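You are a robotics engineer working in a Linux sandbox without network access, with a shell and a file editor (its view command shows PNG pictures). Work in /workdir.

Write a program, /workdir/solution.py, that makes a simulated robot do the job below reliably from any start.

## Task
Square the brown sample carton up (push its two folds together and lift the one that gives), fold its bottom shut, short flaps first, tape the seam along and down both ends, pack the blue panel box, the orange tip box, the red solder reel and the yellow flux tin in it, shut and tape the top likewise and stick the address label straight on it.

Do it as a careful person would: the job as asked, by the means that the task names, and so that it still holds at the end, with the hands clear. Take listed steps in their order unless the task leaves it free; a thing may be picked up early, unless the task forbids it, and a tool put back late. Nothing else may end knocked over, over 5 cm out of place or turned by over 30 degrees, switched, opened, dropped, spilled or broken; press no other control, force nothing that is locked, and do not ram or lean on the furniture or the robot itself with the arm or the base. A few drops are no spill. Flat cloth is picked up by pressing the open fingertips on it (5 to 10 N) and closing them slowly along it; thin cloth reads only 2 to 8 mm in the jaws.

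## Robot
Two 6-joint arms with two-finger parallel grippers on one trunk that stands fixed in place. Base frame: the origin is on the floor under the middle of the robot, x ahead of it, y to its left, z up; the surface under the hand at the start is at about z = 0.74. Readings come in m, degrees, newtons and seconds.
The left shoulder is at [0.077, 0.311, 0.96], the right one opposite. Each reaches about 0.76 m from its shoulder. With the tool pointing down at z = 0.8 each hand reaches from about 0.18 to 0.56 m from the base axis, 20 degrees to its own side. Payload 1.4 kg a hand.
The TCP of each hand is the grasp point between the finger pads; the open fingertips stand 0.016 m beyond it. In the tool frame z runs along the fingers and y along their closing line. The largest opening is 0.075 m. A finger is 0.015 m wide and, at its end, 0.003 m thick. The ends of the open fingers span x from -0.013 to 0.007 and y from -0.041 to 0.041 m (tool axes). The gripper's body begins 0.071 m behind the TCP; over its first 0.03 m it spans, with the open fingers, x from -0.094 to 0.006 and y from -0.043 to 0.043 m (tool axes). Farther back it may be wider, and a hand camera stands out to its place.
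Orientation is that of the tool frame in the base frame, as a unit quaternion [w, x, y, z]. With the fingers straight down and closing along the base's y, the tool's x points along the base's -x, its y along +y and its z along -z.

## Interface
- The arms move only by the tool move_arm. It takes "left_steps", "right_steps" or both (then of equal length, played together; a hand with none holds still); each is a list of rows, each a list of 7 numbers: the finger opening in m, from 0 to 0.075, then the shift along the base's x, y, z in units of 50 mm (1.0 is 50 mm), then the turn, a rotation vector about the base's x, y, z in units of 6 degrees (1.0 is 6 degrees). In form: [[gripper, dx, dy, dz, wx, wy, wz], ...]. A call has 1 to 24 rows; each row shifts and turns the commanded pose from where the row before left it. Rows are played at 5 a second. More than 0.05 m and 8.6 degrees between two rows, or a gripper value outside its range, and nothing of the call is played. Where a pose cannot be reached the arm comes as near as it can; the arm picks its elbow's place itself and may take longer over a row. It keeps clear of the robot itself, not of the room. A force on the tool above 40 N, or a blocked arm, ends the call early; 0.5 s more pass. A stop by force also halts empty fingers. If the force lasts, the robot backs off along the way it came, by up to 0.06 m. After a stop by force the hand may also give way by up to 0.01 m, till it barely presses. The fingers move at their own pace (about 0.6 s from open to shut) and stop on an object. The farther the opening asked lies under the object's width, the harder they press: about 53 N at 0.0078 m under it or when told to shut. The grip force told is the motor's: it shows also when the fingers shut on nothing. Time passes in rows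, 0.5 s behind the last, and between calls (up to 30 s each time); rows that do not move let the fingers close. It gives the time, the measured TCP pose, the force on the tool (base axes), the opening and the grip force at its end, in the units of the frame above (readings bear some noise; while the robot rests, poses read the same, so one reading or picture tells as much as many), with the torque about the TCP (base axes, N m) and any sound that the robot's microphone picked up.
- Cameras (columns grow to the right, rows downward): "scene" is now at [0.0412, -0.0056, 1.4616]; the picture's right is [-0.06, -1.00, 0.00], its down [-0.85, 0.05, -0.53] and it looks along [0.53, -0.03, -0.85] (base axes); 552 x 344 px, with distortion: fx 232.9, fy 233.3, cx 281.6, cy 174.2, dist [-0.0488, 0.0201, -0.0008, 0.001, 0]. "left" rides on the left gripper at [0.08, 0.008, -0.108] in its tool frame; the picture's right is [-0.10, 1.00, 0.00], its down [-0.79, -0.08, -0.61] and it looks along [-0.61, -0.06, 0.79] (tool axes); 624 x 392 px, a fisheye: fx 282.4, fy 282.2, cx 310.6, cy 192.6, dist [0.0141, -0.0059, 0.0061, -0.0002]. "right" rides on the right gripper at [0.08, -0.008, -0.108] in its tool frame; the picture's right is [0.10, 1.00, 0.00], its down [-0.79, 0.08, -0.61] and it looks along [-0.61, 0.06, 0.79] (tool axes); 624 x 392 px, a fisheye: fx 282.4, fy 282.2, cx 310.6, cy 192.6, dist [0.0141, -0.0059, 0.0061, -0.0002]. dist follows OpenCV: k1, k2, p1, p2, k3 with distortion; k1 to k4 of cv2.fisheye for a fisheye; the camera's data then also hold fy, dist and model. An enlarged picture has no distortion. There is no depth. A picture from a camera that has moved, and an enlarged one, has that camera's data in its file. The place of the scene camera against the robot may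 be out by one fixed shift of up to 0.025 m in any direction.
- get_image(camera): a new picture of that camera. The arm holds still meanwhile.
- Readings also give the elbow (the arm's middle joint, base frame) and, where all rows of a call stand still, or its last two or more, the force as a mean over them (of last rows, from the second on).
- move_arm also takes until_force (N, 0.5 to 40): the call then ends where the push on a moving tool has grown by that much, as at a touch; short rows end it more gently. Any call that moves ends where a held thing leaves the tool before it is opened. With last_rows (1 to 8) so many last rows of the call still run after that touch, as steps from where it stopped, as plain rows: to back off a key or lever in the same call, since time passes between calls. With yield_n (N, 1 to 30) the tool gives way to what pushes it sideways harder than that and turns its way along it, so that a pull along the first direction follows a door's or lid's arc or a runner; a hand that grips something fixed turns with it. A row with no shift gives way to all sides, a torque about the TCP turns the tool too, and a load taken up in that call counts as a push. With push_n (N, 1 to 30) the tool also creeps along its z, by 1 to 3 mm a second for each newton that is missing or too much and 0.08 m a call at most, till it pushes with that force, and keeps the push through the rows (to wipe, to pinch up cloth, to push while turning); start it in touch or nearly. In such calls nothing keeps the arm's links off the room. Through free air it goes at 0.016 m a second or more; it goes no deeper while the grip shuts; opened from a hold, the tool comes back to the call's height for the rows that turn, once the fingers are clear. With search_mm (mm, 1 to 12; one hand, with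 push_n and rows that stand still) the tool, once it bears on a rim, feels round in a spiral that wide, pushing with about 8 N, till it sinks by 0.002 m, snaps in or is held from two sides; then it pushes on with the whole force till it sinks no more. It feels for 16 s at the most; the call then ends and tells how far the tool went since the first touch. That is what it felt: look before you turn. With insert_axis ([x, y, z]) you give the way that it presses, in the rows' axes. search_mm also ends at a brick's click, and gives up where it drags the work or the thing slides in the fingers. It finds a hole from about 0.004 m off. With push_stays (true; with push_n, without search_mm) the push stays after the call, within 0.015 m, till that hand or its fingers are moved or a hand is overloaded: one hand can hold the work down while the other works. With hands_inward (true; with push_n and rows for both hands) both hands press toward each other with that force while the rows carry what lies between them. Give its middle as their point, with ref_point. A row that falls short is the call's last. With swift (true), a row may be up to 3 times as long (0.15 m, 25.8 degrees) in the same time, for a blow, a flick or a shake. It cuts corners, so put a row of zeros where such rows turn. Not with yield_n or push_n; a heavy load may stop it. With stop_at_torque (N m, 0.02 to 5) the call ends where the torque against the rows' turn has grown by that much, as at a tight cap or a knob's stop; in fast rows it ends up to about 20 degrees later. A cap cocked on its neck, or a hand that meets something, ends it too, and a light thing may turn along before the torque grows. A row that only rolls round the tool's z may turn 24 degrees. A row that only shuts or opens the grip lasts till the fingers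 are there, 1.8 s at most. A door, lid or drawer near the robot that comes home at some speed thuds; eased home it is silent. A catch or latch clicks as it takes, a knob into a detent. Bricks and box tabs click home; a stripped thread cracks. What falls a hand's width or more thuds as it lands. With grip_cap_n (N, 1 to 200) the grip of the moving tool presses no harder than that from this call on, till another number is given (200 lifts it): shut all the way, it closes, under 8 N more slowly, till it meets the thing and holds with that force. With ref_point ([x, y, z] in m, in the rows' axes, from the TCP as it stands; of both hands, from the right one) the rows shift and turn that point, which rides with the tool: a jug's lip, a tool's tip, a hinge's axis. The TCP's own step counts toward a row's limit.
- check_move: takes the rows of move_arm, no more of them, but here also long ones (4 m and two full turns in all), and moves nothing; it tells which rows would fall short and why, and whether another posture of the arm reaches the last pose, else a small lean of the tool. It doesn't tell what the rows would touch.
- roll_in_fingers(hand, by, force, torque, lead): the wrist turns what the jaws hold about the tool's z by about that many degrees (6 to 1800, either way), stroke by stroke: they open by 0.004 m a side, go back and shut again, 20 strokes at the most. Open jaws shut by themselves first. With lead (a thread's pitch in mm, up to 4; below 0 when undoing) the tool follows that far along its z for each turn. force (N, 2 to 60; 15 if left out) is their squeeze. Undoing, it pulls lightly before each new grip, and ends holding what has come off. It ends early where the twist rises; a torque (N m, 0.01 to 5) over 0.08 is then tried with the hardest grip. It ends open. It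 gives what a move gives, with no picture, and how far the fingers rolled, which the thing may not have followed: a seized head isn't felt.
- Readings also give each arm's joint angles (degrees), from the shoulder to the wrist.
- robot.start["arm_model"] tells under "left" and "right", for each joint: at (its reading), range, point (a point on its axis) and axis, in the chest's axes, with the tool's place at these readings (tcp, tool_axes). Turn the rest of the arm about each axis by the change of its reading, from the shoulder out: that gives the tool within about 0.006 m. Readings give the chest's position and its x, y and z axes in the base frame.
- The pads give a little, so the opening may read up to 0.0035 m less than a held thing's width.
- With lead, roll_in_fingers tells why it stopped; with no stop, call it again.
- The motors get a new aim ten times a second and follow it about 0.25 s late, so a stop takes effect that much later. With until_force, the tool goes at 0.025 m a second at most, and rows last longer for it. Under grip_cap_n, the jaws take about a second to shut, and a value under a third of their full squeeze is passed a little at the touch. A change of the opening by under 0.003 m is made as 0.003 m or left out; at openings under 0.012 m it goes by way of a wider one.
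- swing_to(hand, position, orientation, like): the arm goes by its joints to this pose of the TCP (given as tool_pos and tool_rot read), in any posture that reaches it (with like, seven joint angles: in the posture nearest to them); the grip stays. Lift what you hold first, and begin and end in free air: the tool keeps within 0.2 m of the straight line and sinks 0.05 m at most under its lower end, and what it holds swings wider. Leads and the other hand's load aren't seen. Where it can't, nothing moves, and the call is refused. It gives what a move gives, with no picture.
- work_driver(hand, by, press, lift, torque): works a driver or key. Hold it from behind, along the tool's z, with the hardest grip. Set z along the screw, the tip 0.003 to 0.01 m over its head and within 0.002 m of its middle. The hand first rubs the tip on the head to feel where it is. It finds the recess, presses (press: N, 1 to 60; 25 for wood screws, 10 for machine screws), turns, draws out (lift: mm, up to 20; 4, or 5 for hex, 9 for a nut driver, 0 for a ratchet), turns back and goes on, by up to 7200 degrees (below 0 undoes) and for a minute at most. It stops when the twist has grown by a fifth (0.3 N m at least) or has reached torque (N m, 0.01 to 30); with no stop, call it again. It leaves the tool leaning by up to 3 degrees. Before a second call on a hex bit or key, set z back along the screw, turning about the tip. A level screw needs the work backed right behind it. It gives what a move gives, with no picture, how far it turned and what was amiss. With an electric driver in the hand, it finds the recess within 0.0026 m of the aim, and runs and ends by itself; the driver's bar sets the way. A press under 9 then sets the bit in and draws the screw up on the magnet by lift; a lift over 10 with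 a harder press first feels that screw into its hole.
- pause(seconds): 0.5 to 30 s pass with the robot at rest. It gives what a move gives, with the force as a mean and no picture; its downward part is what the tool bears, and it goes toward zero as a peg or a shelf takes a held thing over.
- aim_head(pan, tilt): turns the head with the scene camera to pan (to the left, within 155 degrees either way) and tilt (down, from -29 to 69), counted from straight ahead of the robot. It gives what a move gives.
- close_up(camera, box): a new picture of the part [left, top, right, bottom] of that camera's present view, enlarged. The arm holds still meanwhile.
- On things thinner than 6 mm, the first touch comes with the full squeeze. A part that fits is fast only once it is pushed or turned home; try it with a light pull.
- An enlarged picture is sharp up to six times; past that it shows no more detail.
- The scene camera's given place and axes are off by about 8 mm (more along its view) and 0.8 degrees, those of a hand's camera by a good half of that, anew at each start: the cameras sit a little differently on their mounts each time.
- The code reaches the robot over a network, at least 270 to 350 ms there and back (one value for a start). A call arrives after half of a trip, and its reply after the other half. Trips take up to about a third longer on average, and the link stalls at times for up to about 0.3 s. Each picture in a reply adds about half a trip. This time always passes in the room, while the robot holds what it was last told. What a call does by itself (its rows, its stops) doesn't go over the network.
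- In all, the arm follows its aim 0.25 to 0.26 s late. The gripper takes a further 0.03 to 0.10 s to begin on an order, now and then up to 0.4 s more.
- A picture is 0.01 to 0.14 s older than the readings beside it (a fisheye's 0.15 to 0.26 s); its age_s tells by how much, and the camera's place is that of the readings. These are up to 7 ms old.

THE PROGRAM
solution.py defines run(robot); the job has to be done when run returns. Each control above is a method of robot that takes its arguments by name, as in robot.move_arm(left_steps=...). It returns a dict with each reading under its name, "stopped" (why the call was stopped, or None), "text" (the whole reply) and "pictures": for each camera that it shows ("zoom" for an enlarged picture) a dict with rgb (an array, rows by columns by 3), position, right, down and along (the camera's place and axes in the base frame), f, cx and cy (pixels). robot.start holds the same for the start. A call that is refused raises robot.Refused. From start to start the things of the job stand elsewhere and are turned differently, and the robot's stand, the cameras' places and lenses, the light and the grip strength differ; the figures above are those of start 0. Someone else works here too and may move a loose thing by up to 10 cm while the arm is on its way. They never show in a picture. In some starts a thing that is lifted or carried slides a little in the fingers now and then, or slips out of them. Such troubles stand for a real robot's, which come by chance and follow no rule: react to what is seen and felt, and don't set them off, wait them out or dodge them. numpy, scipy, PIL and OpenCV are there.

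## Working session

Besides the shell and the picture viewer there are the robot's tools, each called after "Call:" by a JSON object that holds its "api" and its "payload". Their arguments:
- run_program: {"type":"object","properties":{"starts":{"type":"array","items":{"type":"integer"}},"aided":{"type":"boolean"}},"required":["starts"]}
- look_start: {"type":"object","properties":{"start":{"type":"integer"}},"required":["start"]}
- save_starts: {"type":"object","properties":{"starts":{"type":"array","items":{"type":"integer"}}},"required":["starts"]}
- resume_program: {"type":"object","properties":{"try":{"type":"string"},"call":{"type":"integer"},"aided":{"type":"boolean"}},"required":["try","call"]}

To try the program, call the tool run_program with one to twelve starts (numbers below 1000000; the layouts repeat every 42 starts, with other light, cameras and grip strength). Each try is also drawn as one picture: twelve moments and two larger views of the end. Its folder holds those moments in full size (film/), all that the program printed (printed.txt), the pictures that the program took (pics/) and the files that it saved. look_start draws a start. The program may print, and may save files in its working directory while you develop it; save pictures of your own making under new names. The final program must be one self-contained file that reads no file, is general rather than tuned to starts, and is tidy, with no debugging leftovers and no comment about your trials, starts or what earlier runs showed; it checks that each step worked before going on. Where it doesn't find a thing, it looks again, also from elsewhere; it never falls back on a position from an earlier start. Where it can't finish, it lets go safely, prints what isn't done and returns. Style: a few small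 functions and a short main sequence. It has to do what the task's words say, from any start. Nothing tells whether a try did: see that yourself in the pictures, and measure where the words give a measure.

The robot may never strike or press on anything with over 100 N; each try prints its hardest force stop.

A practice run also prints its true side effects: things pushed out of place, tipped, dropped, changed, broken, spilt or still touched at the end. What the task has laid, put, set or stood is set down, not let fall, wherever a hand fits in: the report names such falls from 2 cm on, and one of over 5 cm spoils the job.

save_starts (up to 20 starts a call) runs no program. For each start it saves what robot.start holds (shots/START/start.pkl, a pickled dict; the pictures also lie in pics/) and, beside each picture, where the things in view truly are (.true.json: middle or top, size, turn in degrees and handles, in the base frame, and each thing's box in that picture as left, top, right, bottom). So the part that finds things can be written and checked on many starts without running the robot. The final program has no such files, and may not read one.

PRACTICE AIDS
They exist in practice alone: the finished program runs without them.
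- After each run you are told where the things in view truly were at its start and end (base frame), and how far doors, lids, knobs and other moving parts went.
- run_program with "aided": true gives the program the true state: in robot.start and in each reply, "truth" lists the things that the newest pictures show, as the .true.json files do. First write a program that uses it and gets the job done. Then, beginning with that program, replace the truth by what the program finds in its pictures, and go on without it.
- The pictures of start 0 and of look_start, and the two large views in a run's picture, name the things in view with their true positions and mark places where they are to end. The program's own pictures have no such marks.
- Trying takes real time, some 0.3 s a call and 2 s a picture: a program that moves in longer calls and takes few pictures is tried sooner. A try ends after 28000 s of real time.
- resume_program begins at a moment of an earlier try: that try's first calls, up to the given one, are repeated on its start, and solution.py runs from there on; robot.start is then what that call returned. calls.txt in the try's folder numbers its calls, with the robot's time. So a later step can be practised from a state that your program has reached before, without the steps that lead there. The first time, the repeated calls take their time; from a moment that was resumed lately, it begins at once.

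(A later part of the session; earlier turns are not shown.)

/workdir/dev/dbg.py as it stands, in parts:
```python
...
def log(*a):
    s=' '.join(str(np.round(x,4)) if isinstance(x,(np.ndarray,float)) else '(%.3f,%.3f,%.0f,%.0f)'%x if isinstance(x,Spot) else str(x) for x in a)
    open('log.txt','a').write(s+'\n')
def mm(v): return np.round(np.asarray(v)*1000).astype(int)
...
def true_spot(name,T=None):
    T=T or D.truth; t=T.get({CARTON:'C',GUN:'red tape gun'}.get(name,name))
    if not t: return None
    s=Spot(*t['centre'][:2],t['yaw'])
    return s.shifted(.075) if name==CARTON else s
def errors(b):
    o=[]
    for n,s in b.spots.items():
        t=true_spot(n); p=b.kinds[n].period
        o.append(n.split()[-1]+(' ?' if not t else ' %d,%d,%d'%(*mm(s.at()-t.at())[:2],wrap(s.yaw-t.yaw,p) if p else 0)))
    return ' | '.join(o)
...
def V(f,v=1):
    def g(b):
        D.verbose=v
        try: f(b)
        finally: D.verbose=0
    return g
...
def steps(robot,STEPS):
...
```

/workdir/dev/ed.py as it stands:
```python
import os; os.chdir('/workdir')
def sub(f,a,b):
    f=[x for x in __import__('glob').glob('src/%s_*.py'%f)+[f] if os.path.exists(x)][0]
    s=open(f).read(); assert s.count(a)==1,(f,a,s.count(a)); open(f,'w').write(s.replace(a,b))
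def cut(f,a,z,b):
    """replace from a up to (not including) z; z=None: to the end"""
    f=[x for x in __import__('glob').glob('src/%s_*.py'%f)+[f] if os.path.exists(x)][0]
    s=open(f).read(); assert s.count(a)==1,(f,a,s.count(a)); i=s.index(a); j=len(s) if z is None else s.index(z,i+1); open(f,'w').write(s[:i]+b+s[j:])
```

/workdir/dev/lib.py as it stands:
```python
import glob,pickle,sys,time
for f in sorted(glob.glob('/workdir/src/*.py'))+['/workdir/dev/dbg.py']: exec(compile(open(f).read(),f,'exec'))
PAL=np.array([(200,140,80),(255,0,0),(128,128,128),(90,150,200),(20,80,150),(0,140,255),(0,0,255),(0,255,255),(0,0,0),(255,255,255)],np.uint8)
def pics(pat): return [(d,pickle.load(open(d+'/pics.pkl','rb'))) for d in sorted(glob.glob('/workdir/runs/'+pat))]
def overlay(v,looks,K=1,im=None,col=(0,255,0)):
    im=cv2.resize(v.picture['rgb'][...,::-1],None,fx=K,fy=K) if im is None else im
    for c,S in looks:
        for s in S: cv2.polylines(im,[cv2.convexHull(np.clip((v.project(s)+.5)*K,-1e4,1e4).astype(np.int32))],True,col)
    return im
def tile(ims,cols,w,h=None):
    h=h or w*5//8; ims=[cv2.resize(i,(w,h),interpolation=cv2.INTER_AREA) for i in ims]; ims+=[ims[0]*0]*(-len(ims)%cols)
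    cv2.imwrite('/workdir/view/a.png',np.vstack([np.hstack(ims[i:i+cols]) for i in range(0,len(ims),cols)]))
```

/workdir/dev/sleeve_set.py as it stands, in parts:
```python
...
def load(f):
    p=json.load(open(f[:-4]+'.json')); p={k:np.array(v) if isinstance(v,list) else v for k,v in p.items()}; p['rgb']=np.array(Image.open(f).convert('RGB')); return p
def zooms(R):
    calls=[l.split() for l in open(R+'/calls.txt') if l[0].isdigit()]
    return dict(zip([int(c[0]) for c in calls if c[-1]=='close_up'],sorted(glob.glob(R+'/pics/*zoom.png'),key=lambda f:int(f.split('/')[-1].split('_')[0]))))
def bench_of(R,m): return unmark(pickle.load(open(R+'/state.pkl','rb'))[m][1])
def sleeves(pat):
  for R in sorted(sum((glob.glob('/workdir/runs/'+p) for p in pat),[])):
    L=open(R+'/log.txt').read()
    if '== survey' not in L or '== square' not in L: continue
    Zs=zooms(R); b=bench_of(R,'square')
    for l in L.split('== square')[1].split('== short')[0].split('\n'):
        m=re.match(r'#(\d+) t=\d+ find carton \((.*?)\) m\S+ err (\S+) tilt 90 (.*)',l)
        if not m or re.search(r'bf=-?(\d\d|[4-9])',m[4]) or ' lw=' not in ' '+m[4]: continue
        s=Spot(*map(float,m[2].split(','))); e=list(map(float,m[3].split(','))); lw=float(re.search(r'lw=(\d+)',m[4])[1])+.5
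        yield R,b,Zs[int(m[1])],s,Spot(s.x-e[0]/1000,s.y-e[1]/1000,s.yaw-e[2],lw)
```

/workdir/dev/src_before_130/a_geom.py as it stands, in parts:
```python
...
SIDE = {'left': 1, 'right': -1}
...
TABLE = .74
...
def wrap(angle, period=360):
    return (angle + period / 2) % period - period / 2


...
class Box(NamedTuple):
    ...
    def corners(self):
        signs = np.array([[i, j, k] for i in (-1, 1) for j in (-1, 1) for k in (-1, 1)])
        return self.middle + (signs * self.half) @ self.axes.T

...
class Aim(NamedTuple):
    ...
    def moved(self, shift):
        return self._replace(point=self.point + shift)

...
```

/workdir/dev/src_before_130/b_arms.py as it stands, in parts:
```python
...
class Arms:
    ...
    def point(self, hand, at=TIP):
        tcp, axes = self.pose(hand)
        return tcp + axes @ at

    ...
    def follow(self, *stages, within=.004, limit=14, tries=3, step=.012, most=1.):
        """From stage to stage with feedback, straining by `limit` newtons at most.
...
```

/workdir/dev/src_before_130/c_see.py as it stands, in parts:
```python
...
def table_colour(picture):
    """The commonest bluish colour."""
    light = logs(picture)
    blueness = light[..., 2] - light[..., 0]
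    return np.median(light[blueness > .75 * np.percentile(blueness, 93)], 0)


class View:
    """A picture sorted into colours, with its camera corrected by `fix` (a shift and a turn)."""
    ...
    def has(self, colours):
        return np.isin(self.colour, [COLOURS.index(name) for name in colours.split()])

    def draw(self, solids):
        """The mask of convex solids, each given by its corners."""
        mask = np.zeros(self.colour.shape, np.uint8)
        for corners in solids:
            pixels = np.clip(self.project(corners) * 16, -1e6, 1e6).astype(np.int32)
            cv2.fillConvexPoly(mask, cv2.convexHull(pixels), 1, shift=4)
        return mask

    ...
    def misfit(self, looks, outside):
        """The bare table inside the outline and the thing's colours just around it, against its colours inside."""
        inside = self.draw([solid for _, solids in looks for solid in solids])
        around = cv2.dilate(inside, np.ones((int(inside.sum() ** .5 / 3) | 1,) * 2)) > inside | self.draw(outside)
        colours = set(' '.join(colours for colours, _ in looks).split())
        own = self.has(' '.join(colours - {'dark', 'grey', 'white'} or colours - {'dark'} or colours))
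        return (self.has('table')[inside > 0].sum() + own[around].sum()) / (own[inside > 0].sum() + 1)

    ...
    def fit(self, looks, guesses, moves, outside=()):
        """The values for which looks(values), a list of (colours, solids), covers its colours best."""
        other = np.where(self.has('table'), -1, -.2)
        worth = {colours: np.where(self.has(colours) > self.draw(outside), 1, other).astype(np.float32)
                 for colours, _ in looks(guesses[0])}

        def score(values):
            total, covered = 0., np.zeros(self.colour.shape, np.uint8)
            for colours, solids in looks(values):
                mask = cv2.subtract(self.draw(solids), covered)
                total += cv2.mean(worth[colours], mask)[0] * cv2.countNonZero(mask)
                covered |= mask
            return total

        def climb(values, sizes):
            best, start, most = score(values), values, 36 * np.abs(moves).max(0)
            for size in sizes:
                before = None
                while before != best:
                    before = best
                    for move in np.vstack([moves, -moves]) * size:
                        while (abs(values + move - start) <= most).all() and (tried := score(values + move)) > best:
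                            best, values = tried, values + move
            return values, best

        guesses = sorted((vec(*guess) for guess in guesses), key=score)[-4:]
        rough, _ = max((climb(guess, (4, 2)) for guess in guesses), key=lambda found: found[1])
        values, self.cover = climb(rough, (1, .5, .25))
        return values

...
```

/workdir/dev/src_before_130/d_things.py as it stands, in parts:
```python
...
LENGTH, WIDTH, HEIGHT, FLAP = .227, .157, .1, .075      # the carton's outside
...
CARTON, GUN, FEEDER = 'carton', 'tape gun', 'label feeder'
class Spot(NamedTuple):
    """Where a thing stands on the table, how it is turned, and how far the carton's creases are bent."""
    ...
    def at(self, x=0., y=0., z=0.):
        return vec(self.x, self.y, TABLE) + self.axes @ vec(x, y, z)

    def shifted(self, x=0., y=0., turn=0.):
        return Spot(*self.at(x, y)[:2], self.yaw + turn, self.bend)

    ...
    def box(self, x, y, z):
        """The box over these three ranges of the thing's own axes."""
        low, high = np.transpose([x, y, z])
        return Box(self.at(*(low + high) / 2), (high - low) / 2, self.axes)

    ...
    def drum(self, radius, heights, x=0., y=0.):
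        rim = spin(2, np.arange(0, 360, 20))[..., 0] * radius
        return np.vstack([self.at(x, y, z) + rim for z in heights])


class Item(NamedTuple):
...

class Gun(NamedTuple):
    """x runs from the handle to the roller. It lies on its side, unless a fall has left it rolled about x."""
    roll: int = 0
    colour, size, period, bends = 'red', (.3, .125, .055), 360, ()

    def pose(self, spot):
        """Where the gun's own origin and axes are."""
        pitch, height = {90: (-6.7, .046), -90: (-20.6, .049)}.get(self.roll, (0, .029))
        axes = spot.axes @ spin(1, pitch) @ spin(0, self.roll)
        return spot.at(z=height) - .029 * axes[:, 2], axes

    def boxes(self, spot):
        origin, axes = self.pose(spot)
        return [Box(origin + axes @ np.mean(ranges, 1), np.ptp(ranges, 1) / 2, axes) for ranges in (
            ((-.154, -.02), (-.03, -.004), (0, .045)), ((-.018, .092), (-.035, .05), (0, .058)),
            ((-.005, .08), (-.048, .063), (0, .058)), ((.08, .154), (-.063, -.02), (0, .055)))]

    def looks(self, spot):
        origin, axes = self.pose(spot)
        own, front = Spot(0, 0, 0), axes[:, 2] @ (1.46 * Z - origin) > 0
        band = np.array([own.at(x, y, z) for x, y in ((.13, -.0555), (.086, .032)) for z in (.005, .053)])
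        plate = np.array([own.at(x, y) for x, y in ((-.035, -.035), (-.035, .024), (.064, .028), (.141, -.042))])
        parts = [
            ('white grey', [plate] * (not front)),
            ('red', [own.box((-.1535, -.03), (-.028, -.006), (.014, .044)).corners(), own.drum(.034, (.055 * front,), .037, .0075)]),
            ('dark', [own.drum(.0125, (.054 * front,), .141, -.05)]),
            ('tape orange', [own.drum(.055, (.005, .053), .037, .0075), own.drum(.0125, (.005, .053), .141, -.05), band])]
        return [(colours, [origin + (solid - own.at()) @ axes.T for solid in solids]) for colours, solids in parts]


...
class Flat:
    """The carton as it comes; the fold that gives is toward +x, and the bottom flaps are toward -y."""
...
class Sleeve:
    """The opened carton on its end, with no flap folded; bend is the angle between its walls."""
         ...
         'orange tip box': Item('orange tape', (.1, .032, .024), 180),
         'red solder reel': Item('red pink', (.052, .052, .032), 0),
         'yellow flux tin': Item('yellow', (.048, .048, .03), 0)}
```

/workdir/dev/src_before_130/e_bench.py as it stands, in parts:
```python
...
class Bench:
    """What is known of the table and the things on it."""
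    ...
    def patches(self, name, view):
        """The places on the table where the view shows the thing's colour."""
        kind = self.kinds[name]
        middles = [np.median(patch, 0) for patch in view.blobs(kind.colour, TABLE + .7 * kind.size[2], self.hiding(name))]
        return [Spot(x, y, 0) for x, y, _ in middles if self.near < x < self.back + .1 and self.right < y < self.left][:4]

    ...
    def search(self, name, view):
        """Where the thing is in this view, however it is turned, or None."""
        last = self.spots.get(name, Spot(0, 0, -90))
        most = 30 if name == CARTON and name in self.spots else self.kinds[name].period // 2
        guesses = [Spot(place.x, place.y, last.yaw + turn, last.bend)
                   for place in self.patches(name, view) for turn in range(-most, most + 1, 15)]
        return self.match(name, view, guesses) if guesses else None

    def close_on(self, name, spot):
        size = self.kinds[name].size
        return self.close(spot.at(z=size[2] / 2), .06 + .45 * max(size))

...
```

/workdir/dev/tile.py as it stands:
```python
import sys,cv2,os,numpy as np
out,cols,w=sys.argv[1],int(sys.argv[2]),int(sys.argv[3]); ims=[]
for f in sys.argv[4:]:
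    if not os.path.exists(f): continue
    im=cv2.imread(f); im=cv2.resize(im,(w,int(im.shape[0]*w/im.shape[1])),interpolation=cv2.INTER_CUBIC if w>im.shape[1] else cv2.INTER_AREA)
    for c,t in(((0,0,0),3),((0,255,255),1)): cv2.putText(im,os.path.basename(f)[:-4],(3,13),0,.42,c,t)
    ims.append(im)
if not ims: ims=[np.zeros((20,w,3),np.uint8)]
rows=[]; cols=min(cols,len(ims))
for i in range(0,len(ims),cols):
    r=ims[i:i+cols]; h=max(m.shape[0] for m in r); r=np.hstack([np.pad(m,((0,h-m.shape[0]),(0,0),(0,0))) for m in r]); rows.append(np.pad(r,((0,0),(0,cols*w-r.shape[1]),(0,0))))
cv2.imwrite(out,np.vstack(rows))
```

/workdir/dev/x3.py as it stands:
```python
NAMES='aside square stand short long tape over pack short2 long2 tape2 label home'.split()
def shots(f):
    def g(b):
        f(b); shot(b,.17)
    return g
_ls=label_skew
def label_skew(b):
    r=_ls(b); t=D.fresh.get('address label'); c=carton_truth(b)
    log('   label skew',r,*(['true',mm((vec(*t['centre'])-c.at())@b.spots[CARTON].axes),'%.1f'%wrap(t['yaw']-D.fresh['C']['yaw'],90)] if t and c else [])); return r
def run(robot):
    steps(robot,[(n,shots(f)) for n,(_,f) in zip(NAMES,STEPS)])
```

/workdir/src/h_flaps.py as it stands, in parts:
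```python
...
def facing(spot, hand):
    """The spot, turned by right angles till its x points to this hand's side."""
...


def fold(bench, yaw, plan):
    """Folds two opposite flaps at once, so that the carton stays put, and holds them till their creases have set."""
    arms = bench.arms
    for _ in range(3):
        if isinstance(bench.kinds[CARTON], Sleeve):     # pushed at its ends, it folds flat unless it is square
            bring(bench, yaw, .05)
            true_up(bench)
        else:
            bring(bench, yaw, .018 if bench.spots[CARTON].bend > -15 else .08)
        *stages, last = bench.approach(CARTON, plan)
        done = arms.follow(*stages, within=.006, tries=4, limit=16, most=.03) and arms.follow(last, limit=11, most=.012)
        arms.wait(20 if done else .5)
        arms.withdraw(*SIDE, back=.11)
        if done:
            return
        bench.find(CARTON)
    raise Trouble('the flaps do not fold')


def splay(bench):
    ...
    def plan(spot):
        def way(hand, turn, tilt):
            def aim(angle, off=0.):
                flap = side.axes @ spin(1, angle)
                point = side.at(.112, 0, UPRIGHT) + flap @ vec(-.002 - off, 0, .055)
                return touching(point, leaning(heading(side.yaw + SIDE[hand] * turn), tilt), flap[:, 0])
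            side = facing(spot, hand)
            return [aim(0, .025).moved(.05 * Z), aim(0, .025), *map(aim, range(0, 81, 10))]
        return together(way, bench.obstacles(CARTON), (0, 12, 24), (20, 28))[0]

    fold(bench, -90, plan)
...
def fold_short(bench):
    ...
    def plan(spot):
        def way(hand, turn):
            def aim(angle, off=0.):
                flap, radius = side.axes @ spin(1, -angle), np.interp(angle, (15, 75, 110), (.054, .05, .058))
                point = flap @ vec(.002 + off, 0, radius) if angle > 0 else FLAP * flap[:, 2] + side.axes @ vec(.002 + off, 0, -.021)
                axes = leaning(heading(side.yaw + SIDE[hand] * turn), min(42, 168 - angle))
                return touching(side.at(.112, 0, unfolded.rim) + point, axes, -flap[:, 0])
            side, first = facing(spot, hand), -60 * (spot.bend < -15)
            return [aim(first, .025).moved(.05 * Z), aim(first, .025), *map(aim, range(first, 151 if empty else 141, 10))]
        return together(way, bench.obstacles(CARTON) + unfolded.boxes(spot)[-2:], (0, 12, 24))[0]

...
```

View /workdir/view/t.png

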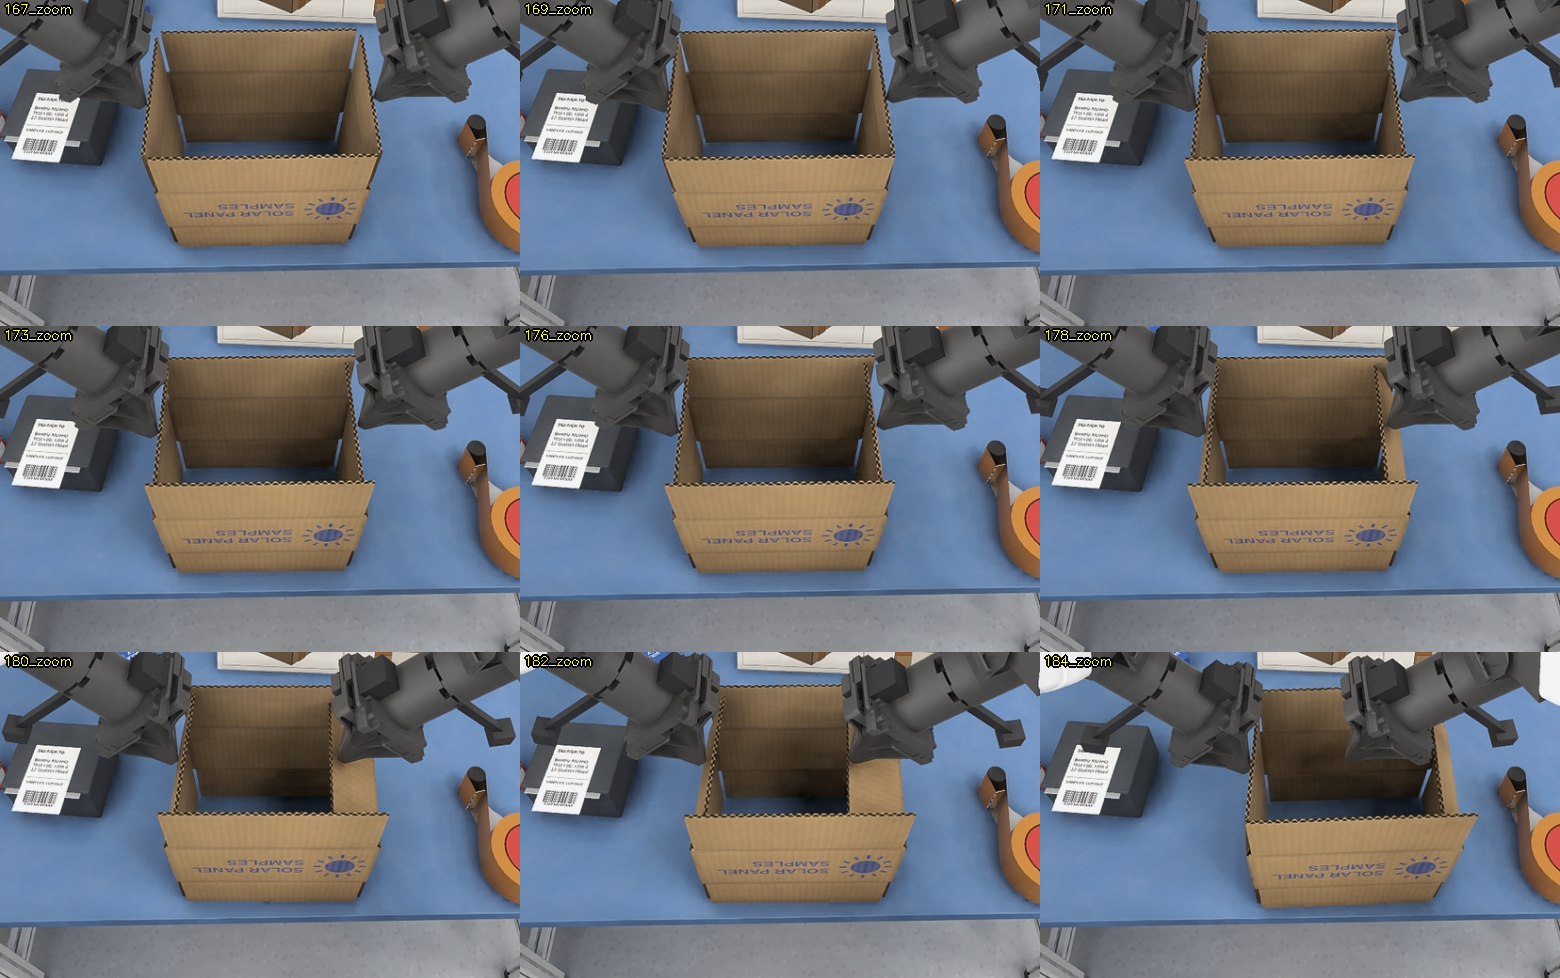

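```bash
cd /workdir; python3 - <<'E'
exec(open('/workdir/dev/ed.py').read())
sub('h','''def fold(bench, yaw, plan):''','''def balanced(bench, stages):
    """The empty sleeve slides toward the flap that gives more easily, so the finger there goes lower, and the other higher."""
    def seen():
        view = bench.close_on(CARTON, spot)
        return view.fit(lambda shift: [(Sleeve.colour, [near_wall + shift * Y])], [[0]], np.array([[.002]]))[0]

    spot = bench.spots[CARTON]
    near_wall = spot.box((-LENGTH / 2, LENGTH / 2), (-WIDTH / 2, -WIDTH / 2), (0, .2)).corners()
    yield from stages[:3]
    centred = seen()
    for stage in stages[3:]:
        lever = stage['left'].point[2] - TABLE - Sleeve.rim
        slide = np.clip(seen() - centred, -.01, .01) * lever / .05 if lever > .01 else 0
        yield {hand: aim.moved(-(1.1 * SIDE[hand] * slide + .4 * abs(slide)) * Z) for hand, aim in stage.items()}


def fold(bench, yaw, plan):''')
sub('h','''    for _ in range(3):
        if isinstance(bench.kinds[CARTON], Sleeve):     # pushed''','''    for _ in range(3):
        if empty:                                       # pushed''')
sub('h','''    arms = bench.arms
    for _ in range(3):
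        if empty''','''    arms, empty = bench.arms, isinstance(bench.kinds[CARTON], Sleeve)
    for _ in range(3):
        if empty''')
sub('h','''        done = arms.follow(*stages, within=.006, tries=4, limit=16, most=.03) and arms.follow(last, limit=11, most=.012)
''','''        done = all(arms.follow(stage, within=.006, tries=4, limit=16, most=.03)
                   for stage in (balanced(bench, stages) if empty else stages)) and arms.follow(last, limit=11, most=.012)
''')
sub('h','''            side, first = facing(spot, hand), -60 * (spot.bend < -15)
            return [aim(first, .025).moved(.05 * Z), aim(first, .025), *map(aim, range(first, 151 if empty else 141, 10))]
''','''            side = facing(spot, hand)
            angles = [0, *range(10, 40, 5), *range(40, 151, 10)] if empty else range(-60 * (spot.bend < -15), 141, 10)
            return [aim(angles[0], .025).moved(.05 * Z), aim(angles[0], .025), *map(aim, angles)]
''')
E
cat > dev/y1.py <<'E'
def run(robot): steps(robot,[('stand',0),('short',V(fold_short,2))])
E
dev/res "125_start2:stand" dev/y1.py; ls runs | grep 125_start2
```

```text
runs/125_start2 stand call 128
23:50:14
125_start2
```

Call:
{"api": "resume_program", "payload": {"try": "125_start2", "call": 128, "aided": true}}

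```text
start 2: the program ran to its end; ended at 345 s after 75 calls; force stops 0; side effects: none; picture: runs/130_start2/film.png
truly, at the start (base frame, m): blue panel box middle [0.688, 0.23, 0.759], turned 129.0 degrees; brown sample carton inside top [0.448, 0.078, 0.818], turned -108.0 degrees; orange tip box middle [0.605, -0.501, 0.752], turned 126.0 degrees; red solder reel middle [0.488, 0.402, 0.756], turned -18.0 degrees; yellow flux tin middle [0.416, -0.482, 0.755], turned -78.0 degrees; address label middle [0.445, 0.285, 0.815], turned -96.0 degrees; label feeder middle [0.477, 0.282, 0.777], turned -96.0 degrees; brown sample carton left bottom flap middle [0.42, 0.124, 0.748], turned to 0.0 degrees (shut 90.0, open 0.0); brown sample carton front bottom flap middle [0.406, 0.091, 0.742], turned to 0.0 degrees (shut 90.0, open 0.0); brown sample carton back bottom flap middle [0.36, -0.052, 0.751], turned to 0.0 degrees (shut 90.0, open 0.0); brown sample carton left wall middle [0.499, 0.099, 0.748], turned to 2.0 degrees (shut 90.0, open 0.0); brown sample carton back wall middle [0.443, -0.078, 0.751], turned to 178.0 degrees (shut 90.0, open 0.0); brown sample carton left top flap middle [0.577, 0.074, 0.748], turned to 0.0 degrees (shut 90.0, open 0.0); brown sample carton front top flap middle [0.57, 0.039, 0.742], turned to 0.0 degrees (shut 90.0, open 0.0); brown sample carton back top flap middle [0.525, -0.104, 0.751], turned to 0.0 degrees (shut 90.0, open 0.0); red tape gun middle [0.469, -0.306, 0.769], turned 10.0 degrees
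truly, at the end (base frame, m): brown sample carton middle [0.305, 0.003, 0.864], turned -90.0 degrees; blue panel box middle [0.688, 0.23, 0.759], turned 129.0 degrees; brown sample carton inside top [0.382, 0.002, 0.906], turned -90.0 degrees; orange tip box middle [0.605, -0.501, 0.752], turned 126.0 degrees; red solder reel middle [0.488, 0.402, 0.756], turned -18.0 degrees; yellow flux tin middle [0.416, -0.482, 0.755], turned -78.0 degrees; address label middle [0.445, 0.285, 0.815], turned -96.0 degrees; brown sample carton right bottom flap middle [0.382, -0.073, 0.912], turned to 84.8 degrees (shut 90.0, open 0.0); brown sample carton left bottom flap middle [0.382, 0.075, 0.901], turned to 100.2 degrees (shut 90.0, open 0.0); brown sample carton left wall middle [0.383, 0.113, 0.864], turned to 89.0 degrees (shut 90.0, open 0.0); brown sample carton right wall middle [0.381, -0.111, 0.864], turned to 89.0 degrees (shut 90.0, open 0.0); brown sample carton front bottom flap middle [0.305, 0.003, 0.95], turned to -0.3 degrees (shut 90.0, open 0.0); brown sample carton back bottom flap middle [0.459, -0.001, 0.95], turned to -0.9 degrees (shut 90.0, open 0.0); brown sample carton back wall middle [0.459, -0.001, 0.864], turned to 91.0 degrees (shut 90.0, open 0.0); brown sample carton left top flap middle [0.383, 0.113, 0.782], turned to -0.0 degrees (shut 90.0, open 0.0); brown sample carton right top flap middle [0.381, -0.111, 0.782], turned to 0.0 degrees (shut 90.0, open 0.0)
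truly, parts that move: brown sample carton left bottom flap turns from 90 (shut) to 0 (open) degrees: 0 at the start, 0 to 164.7 on the way, 100.2 at the end; brown sample carton front bottom flap turns from 90 (shut) to 0 (open) degrees: 0 at the start, -0.3 to 0 on the way, -0.3 at the end; brown sample carton back bottom flap turns from 90 (shut) to 0 (open) degrees: 0 at the start, -1 to 0.6 on the way, -0.9 at the end; brown sample carton left wall turns from 90 (shut) to 0 (open) degrees: 2 at the start, 2 to 90.5 on the way, 89 at the end; brown sample carton back wall turns from 90 (shut) to 0 (open) degrees: 178 at the start, 89.5 to 178 on the way, 91 at the end; brown sample carton left top flap turns from 90 (shut) to 0 (open) degrees: 0 at the start, 0 to 0 on the way, -0 at the end; brown sample carton front top flap turns from 90 (shut) to 0 (open) degrees: 0 at the start, 0 to 1.4 on the way, 0.6 at the end; brown sample carton back top flap turns from 90 (shut) to 0 (open) degrees: 0 at the start, 0 to 1.6 on the way, 0.9 at the end
```

```bash
cd /workdir; cut -c1-150 runs/130_start2/log.txt | sed -E 's/ +/ /g; s/w0 //g' | sed -n '4,22p'; tail -3 runs/130_start2/log.txt | cut -c1-150
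```

```text
#134 L [0 0 2] [-1 0 0] R [ 0 -1 0] [3 1 2] [306 2] -90.0 90 bw=89 lw=90 rw=90
#136 L [-1 0 0] [ 0 1 -1] R [-2 -1 0] [-1 -1 0] [306 2] -90.0 90 bw=89 lw=90 rw=90
#138 L [ 1 3 -1] [3 1 0] R [ 1 -4 -1] [-1 -2 0] [305 5] -90.0 90 bw=89 lbf=2 lw=90 rbf=3 rw=90
#142 L [ 0 5 -3] [-1 2 -1] R [ 0 -4 -1] [ 0 -2 -1] [305 5] -90.0 90 bw=89 lbf=5 lw=90 rbf=7 rw=90
#145 L [ 1 5 -1] [5 4 1] R [ 1 -3 -1] [-2 -5 -1] [305 5] -90.0 90 bw=89 lbf=8 lw=90 rbf=12 rw=90
#148 L [ 1 6 -1] [3 5 2] R [ 1 -4 1] [ 3 -4 3] [305 5] -90.0 90 bw=89 lbf=12 lw=90 rbf=15 rw=90
#150 L [ 0 4 -1] [-4 5 1] R [ 1 -2 -1] [-2 -3 0] [305 5] -90.0 90 bw=90 lbf=14 lw=89 rbf=18 rw=89
#153 L [2 1 1] [1 6 3] R [ 1 -1 1] [ 0 -5 0] [304 0] -91.0 90 bw=91 lbf=14 lw=88 rbf=28 rw=88
#156 L [0 0 0] [0 5 2] R [-1 0 -1] [ 1 -4 1] [301 -5] -90.0 90 bw=92 lbf=14 lw=87 rbf=40 rw=87
#159 L [-1 2 -1] [-3 6 0] R [-1 0 1] [ 3 -4 3] [301 -6] -90.0 90 bw=93 lbf=16 lw=86 rbf=48 rw=86
#162 L [-1 -1 2] [-1 6 3] R [0 0 0] [-5 -4 1] [301 -6] -90.0 90 bw=93 lbf=29 lw=86 rbf=57 rw=86
#165 L [-1 -3 2] [1 5 3] R [1 3 2] [ 0 -3 2] [301 -7] -90.0 90 bw=93 lbf=42 lw=86 rbf=64 rw=86
#168 L [-1 -2 5] [2 4 5] R [1 4 2] [ 1 -3 3] [301 -7] -90.0 90 bw=92 lbf=49 lw=87 rbf=69 rw=87
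#171 L [-1 -4 7] [-2 4 4] R [2 3 3] [ 0 -3 3] [302 -8] -90.0 90 bw=92 lbf=63 lw=87 rbf=74 rw=87
#173 L [-1 -6 3] [-1 4 6] R [2 4 2] [ 1 -3 2] [302 -8] -90.0 90 bw=92 lbf=72 lw=87 rbf=75 rw=87
#175 L [-1 -6 1] [1 2 5] R [2 4 1] [-1 -2 2] [302 -8] -90.0 90 bw=92 lbf=74 lw=87 rbf=76 rw=87
#177 L [ 0 -6 1] [-2 3 4] R [2 4 0] [ 2 -1 2] [302 -8] -91.0 90 bw=92 lbf=74 lw=87 rbf=76 rw=87
#179 L [-1 -4 5] [-2 2 5] R [1 1 4] [ 2 -1 3] [302 -8] -91.0 90 bw=92 lbf=87 lw=87 rbf=78 rw=87
#181 L [ 7 -8 4] [-1 -1 5] R [1 1 1] [2 0 2] [302 -8] -91.0 90 bw=92 lbf=102 lw=87 rbf=88 rw=87
#203 t=344 find carton (0.384,-0.002,-90,4) m0.06 err 2,-3,0 tilt 90 bbf=0 btf=0 bw=91 fbf=0 ftf=0 lbf=100 ltf=0 lw=89 rbf=84 rtf=0 rw=89
== short  call 203  t=344
real 98 sim 344 calls 203
```

```bash
cd /workdir; python3 - <<'E'
exec(open('/workdir/dev/ed.py').read())
sub('h','(1.1 * SIDE[hand] * slide + .4 * abs(slide))','(1.5 * SIDE[hand] * slide + .5 * abs(slide))')
E
ls runs/128_start14/pics | head -40 | tr '\n' ' '; echo; head -12 runs/128_start14/log.txt | cut -c1-140; echo; tail -12 runs/128_start17/log.txt | cut -c1-140; python3 dev/tile.py view/t.png 3 520 runs/128_start14/pics/032_zoom.png runs/128_start17/pics/036_zoom.png runs/128_start17/pics/041_zoom.png
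```

```text
000_left.json 000_left.png 000_right.json 000_right.png 000_scene.json 000_scene.png 005_scene.json 005_scene.png 006_left.json 006_left.png 007_right.json 007_right.png 008_scene.json 008_scene.png 012_zoom.json 012_zoom.png 016_zoom.json 016_zoom.png 020_zoom.json 020_zoom.png 023_zoom.json 023_zoom.png 027_zoom.json 027_zoom.png 031_scene.json 031_scene.png 032_zoom.json 032_zoom.png 033_zoom.json 033_zoom.png 034_zoom.json 034_zoom.png 035_zoom.json 035_zoom.png 036_zoom.json 036_zoom.png 037_zoom.json 037_zoom.png 038_zoom.json 038_zoom.png 
#26 t=47 find gun (0.538,-0.350,-212,0) m0.10 err 69,6,138
#27 t=47 find carton (0.434,-0.108,-78,0) m0.01 err 2,-2,0 tilt 0 bbf=0 btf=0 bw=178 fbf=0
#28 t=47 find feeder (0.402,0.194,-79,0) m0.09 err -1,-3,0
#29 t=47 find box (0.506,0.353,-116,0) m0.10 err -2,-3,0
#30 t=47 find box (0.379,-0.572,-136,0) m0.00 err 1,6,-1
   no match red solder reel
#32 t=47 find reel (0.654,0.013,-90,0) m0.15 err -2,0,0
#33 t=47 find tin (0.629,-0.545,-90,0) m0.01 err -3,6,0
[ 0.0126  0.0114 -0.015   0.0002  0.0042  0.005 ] edges [ 278  753  516 -664]
== survey  call 33  t=47
#35 t=57 find gun (0.538,-0.351,-213,0) m0.11 err 69,5,136
#40 t=71 find gun (0.453,-0.341,-213,0) m0.12 err 70,5,136

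    else: b=Bench(Arms(robot)); b.calibrate(); b.survey(); log(b.fix,'edges',mm([b.near,b.back,b.left,b.right])); mark(b,'survey')
                                               ~~~~~~~~^^
  File "solution.py", line 932, in survey
    self.find(name)
    ~~~~~~~~~^^^^^^
  File "solution.py", line 2256, in find
    s=_find(b,name); t=carton_truth(b) if name==CARTON else true_spot(name,D.fresh); p=b.kinds[name].period
  File "solution.py", line 994, in find
    raise Trouble('the %s is nowhere to be seen' % name)
<run_path>.Trouble: the red solder reel is nowhere to be seen

real 56 sim 52 calls 38
```

View /workdir/view/t.png

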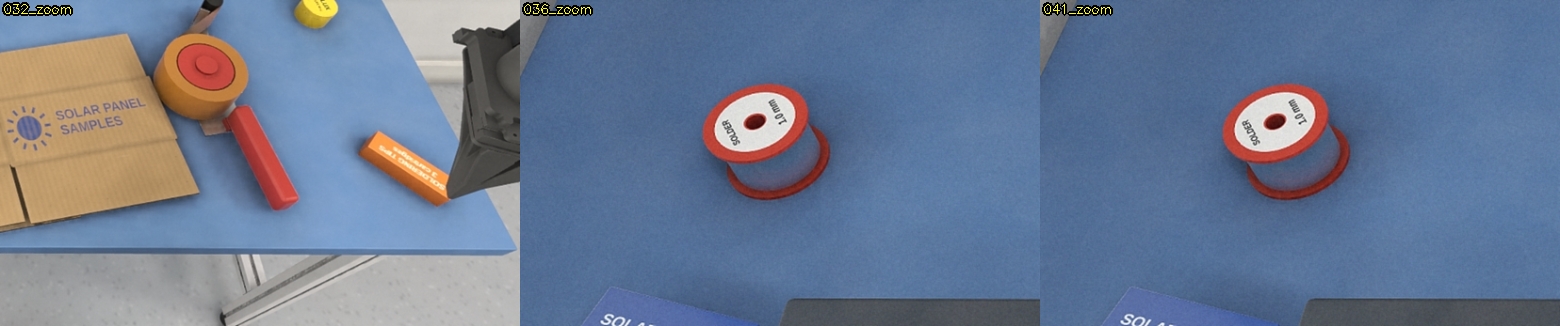

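```bash
cd /workdir; python3 - <<'E'
exec(open('/workdir/dev/ed.py').read())
sub('d','''class Gun(NamedTuple):''','''class Reel(Item):
    """Its winding mirrors what is around it, so only the upper flange has colours to go by."""

    def looks(self, spot):
        radius, top = self.size[0] / 2, self.size[2]
        return [('white', [spot.drum(.018, [top])]), (self.colour, [spot.drum(radius, [top])]), ('', [spot.drum(radius, (0, top))])]


class Gun(NamedTuple):''')
sub('d',"Item('red pink',","Reel('red pink',")
sub('c','''        inside = self.draw([solid for _, solids in looks for solid in solids])
''','''        inside = self.draw([solid for _, solids in looks for solid in solids])
        matt = self.draw([solid for colours, solids in looks if colours for solid in solids])
''')
sub('c',"self.has('table')[inside > 0].sum()","self.has('table')[matt > 0].sum()")
sub('c','''        worth = {colours: np.where(self.has(colours) > self.draw(outside), 1, other).astype(np.float32)
''','''        worth = {colours: np.where(self.has(colours) > self.draw(outside), 1, other * bool(colours)).astype(np.float32)
''')
sub('e','''        guesses = [Spot(place.x, place.y, last.yaw + turn, last.bend)
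                   for place in self.patches(name, view) for turn in range(-most, most + 1, 15)]
''','''        offsets = (-.037, .09) if name == GUN else (0,)         # its patches are the hub and the handle
        guesses = [Spot(place.x, place.y, last.yaw + turn, last.bend).shifted(offset)
                   for place in self.patches(name, view) for turn in range(-most, most + 1, 15) for offset in offsets]
''')
E
cat > dev/survey_test.py <<'E'
exec(open('/workdir/dev/sleeve_set.py').read())
import builtins
P=builtins.print
def truth(start):
    T={}
    for f in glob.glob('/workdir/shots/%d/pics/*scene*.true.json'%start):
        j=json.load(open(f)); j=j if isinstance(j,list) else j.get('things',j.get('truth'))
        for t in j: T[t['name'].replace('brown sample carton','C')]=t
    return T
seen=set()
for R in sorted(sum((glob.glob('/workdir/runs/%s*'%p) for p in sys.argv[1:]),[])):
    start=int(R.split('start')[1]); L=open(R+'/log.txt').read()
    if 'find gun' not in L.split('== survey')[0]: continue
    T=truth(start%42); Zs=zooms(R); o=[]
    try: b=bench_of(R,'survey')
    except Exception:
        b=bench_of(glob.glob('/workdir/runs/128_start14')[0],'survey'); b.tables['scene']=table_colour(load(R+'/pics/005_scene.png')); b.spots={}; b.left=.55
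    spots=dict(b.spots); b.kinds[CARTON]=Flat()
    for name,word in ((GUN,'gun'),('red solder reel','reel')):
        m=re.search(r'#(\d+) t=\d+ find '+word+r' \S+ m(\S+) err (\S+)',L)
        n=int(m[1]) if m else 30
        b.spots={k:v for k,v in spots.items() if list(spots).index(k)<list(b.kinds).index(name)}
        b.detail=v=View(load(Zs[n]),b.tables['scene'],b.fix); t=true_spot(name,T)
        if name!=GUN and GUN in b.spots: b.spots[GUN]=true_spot(GUN,T)
        Bench.match=_match; s=b.search(name,v)
        o+=[word,m and m[3],'->',s and '%d,%d,%d'%(*mm(s.at()-t.at())[:2],wrap(s.yaw-t.yaw)*(name==GUN)),s and '%.2f'%b.misfit(name,s),'|']
    P(R.split('/')[-1],*o)
E
python3 dev/survey_test.py 125 128
```

```text
125_start1 gun 4,-1,0 -> 4,-1,0 0.01 | reel 0,-2,0 -> -1,-3,0 0.04 |
125_start10 gun 0,0,0 -> 0,0,0 0.01 | reel 0,0,0 -> 0,-1,0 0.05 |
125_start11 gun -5,2,0 -> -5,2,0 0.02 | reel -2,-1,0 -> -2,-1,0 0.03 |
125_start12 gun -1,9,0 -> -1,9,0 0.03 | reel 0,-1,0 -> -1,-1,0 0.02 |
125_start13 gun -2,3,0 -> -2,3,0 0.02 | reel -2,0,0 -> -1,0,0 0.04 |
125_start2 gun -5,8,0 -> -5,8,1 0.06 | reel -4,-1,0 -> -5,-3,0 0.06 |
125_start3 gun -1,0,0 -> -1,0,0 0.01 | reel -3,0,0 -> -4,0,0 0.05 |
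125_start4 gun -1,1,0 -> -1,1,0 0.02 | reel -2,-5,0 -> -3,-5,0 0.01 |
125_start5 gun 1,0,0 -> 1,0,0 0.02 | reel -7,-4,0 -> -8,-3,0 0.02 |
125_start9 gun 2,0,0 -> 0,1,0 0.01 | reel 1,2,0 -> 0,2,0 0.06 |
128_start10 gun 0,0,0 -> 0,0,0 0.02 | reel 0,0,0 -> -1,0,0 0.06 |
128_start12 gun 0,8,0 -> -1,9,1 0.04 | reel -1,-1,0 -> -2,-2,0 0.02 |
128_start13 gun -1,2,0 -> -2,2,0 0.02 | reel -2,0,0 -> -2,0,0 0.04 |
128_start14 gun 69,6,138 -> -1,5,0 0.03 | reel -2,0,0 -> -4,0,0 0.04 |
128_start15 gun -1,3,0 -> -1,3,0 0.02 | reel -4,1,0 -> -5,0,0 0.05 |
128_start16 gun -1,0,0 -> 0,1,1 0.01 | reel -1,5,0 -> -1,4,0 0.06 |Traceback (most recent call last):
  File "/workdir/dev/survey_test.py", line 15, in <module>
    try: b=bench_of(R,'survey')
           ~~~~~~~~^^^^^^^^^^^^
  File "<string>", line 9, in bench_of
FileNotFoundError: [Errno 2] No such file or directory: '/workdir/runs/128_start17/state.pkl'

During handling of the above exception, another exception occurred:

Traceback (most recent call last):
  File "/workdir/dev/survey_test.py", line 17, in <module>
    b=bench_of(glob.glob('/workdir/runs/128_start14')[0],'survey'); b.tables['scene']=table_colour(load(R+'/pics/005_scene.png')); b.spots={}; b.left=.55
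                                                                                                   ~~~~^^^^^^^^^^^^^^^^^^^^^^^^^
  File "<string>", line 5, in load
FileNotFoundError: [Errno 2] No such file or directory: '/workdir/runs/128_start17/pics/005_scene.json'
```

```bash
cd /workdir; cat > /tmp/t.py <<'E'
exec(open('/workdir/dev/sleeve_set.py').read())
import builtins
P=builtins.print
b=bench_of('/workdir/runs/128_start14','survey'); R='/workdir/runs/128_start17'
b.tables['scene']=table_colour(load(sorted(glob.glob(R+'/pics/*scene.png'))[1])); b.spots={}; b.left=.55; b.fix=np.zeros(6); Bench.match=_match
for f in '036','041':
    b.detail=v=View(load(R+'/pics/%s_zoom.png'%f),b.tables['scene']); s=b.search('red solder reel',v); P(s,s and b.misfit('red solder reel',s))
# the reel in the hand cameras
for R in sorted(glob.glob('/workdir/runs/125_start*')):
    L=open(R+'/log.txt').read(); P(R[-8:],re.findall(r'hand sees red.*',L))
E
python3 /tmp/t.py
cat > dev/y1.py <<'E'
def run(robot): steps(robot,[('tape2',0),('label',shots(stick_label))])
E
dev/res "110_start8:tape2" dev/y1.py
```

```text
Spot(x=np.float64(0.6365704785900037), y=np.float64(0.44544287105771213), yaw=np.float64(-90.0), bend=np.float64(0.0)) 0.05341351255748143
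Spot(x=np.float64(0.6360704785900037), y=np.float64(0.4454897064353977), yaw=np.float64(-90.0), bend=np.float64(0.0)) 0.0658554044380816
5_start1 ['hand sees red [-1  8] 0 m0.14']
_start10 []
_start11 ['hand sees red [24 -3] 0 m0.13']
_start12 []
_start13 ['hand sees red [7 7] 0 m0.11']
5_start2 []
5_start3 ['hand sees red [24 -5] 0 m0.16']
5_start4 ['hand sees red [-2  5] 0 m0.18']
5_start5 ['hand sees red [11  1] 0 m0.20']
5_start9 ['hand sees red [-3 -5] 0 m0.17']
runs/110_start8 tape2 call 962
UNDEFINED shots in run
23:55:32
```

```bash
cd /workdir; cat dev/x3.py >> dev/dbg.py; python3 - <<'E'
s=open('/workdir/dev/dbg.py').read()
i=s.rindex('def run(robot):'); open('/workdir/dev/dbg.py','w').write(s[:i]); open('/workdir/dev/x3.py','w').write(s[i:])
E
cat dev/x3.py; dev/res "110_start8:tape2" dev/y1.py
```

```text
def run(robot):
    steps(robot,[(n,shots(f)) for n,(_,f) in zip(NAMES,STEPS)])
runs/110_start8 tape2 call 962
23:55:39
```

Call:
{"api": "resume_program", "payload": {"try": "110_start8", "call": 962, "aided": true}}

```text
start 8: the program ran to its end; ended at 2144 s after 177 calls; force stops 0; side effects: none; picture: runs/131_start8/film.png
truly, at the start (base frame, m): blue panel box middle [0.54, 0.332, 0.759], turned -57.0 degrees; brown sample carton inside top [0.267, 0.156, 0.818], turned -106.0 degrees; orange tip box middle [0.258, -0.423, 0.752], turned -114.0 degrees; red solder reel middle [0.389, 0.353, 0.756], turned -101.0 degrees; yellow flux tin middle [0.466, -0.479, 0.755], turned 55.0 degrees; address label middle [0.235, 0.345, 0.815], turned -88.0 degrees; brown sample carton left wall middle [0.317, 0.178, 0.748], turned to 2.0 degrees (shut 90.0, open 0.0); red tape gun middle [0.319, -0.256, 0.769], turned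 10.0 degrees; label feeder middle [0.268, 0.346, 0.777], turned -88.0 degrees; brown sample carton left bottom flap middle [0.237, 0.201, 0.748], turned to 0.0 degrees (shut 90.0, open 0.0); brown sample carton left top flap middle [0.396, 0.156, 0.748], turned to 0.0 degrees (shut 90.0, open 0.0); brown sample carton front bottom flap middle [0.224, 0.168, 0.742], turned to 0.0 degrees (shut 90.0, open 0.0); brown sample carton front top flap middle [0.39, 0.121, 0.742], turned to 0.0 degrees (shut 90.0, open 0.0); brown sample carton back wall middle [0.266, 0.0, 0.751], turned to 178.0 degrees (shut 90.0, open 0.0); brown sample carton back bottom flap middle [0.183, 0.024, 0.751], turned to 0.0 degrees (shut 90.0, open 0.0); brown sample carton back top flap middle [0.349, -0.023, 0.751], turned to 0.0 degrees (shut 90.0, open 0.0)
truly, at the end (base frame, m): brown sample carton middle [0.435, 0.045, 0.79], turned -45.0 degrees; address label middle [0.353, -0.037, 0.841], turned -133.0 degrees; label feeder middle [0.277, 0.333, 0.777], turned -99.0 degrees; red tape gun middle [0.385, -0.366, 0.769], turned 64.0 degrees; brown sample carton left wall middle [0.302, 0.07, 0.79], turned to 89.9 degrees (shut 90.0, open 0.0); brown sample carton back wall middle [0.326, -0.064, 0.79], turned to 90.1 degrees (shut 90.0, open 0.0); brown sample carton left top flap middle [0.329, 0.043, 0.834], turned to 89.7 degrees (shut 90.0, open 0.0); brown sample carton back top flap middle [0.353, -0.037, 0.838], turned to 89.5 degrees (shut 90.0, open 0.0); brown sample carton right top flap middle [0.433, -0.062, 0.834], turned to 89.7 degrees (shut 90.0, open 0.0); brown sample carton right wall middle [0.46, -0.089, 0.79], turned to 89.9 degrees (shut 90.0, open 0.0)
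truly, parts that move: brown sample carton left wall turns from 90 (shut) to 0 (open) degrees: 2 at the start, 2 to 89.9 on the way, 89.9 at the end; brown sample carton left bottom flap turns from 90 (shut) to 0 (open) degrees: 0 at the start, 0 to 0 on the way, 0 at the end; brown sample carton left top flap turns from 90 (shut) to 0 (open) degrees: 0 at the start, 0 to 89.7 on the way, 89.7 at the end; brown sample carton front bottom flap turns from 90 (shut) to 0 (open) degrees: 0 at the start, 0 to 0 on the way, 0 at the end; brown sample carton front top flap turns from 90 (shut) to 0 (open) degrees: 0 at the start, 0 to 89.9 on the way, 89.8 at the end; brown sample carton back wall turns from 90 (shut) to 0 (open) degrees: 178 at the start, 90.1 to 178 on the way, 90.1 at the end; brown sample carton back bottom flap turns from 90 (shut) to 0 (open) degrees: 0 at the start, 0 to 0 on the way, 0 at the end; brown sample carton back top flap turns from 90 (shut) to 0 (open) degrees: 0 at the start, 0 to 89.7 on the way, 89.5 at the end
```

```bash
cd /workdir; grep -E 'label skew|scoop' runs/131_start8/log.txt | cut -c1-120; dev/mk dev/dbg.py dev/x3.py
```

```text
   scoop 0.44 slope 69 [-0.5  0.9  0.9  0.5]
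   scoop 0.44 slope 69 [-0.5  0.9  0.9  0.5]
   label skew in hand (np.float64(2.9), np.int64(-11)) [0.339, -0.034, 0.927] 4.0 27
   label skew 1.8453 true [ -1 -39 101] 2.0
00:04:12
```

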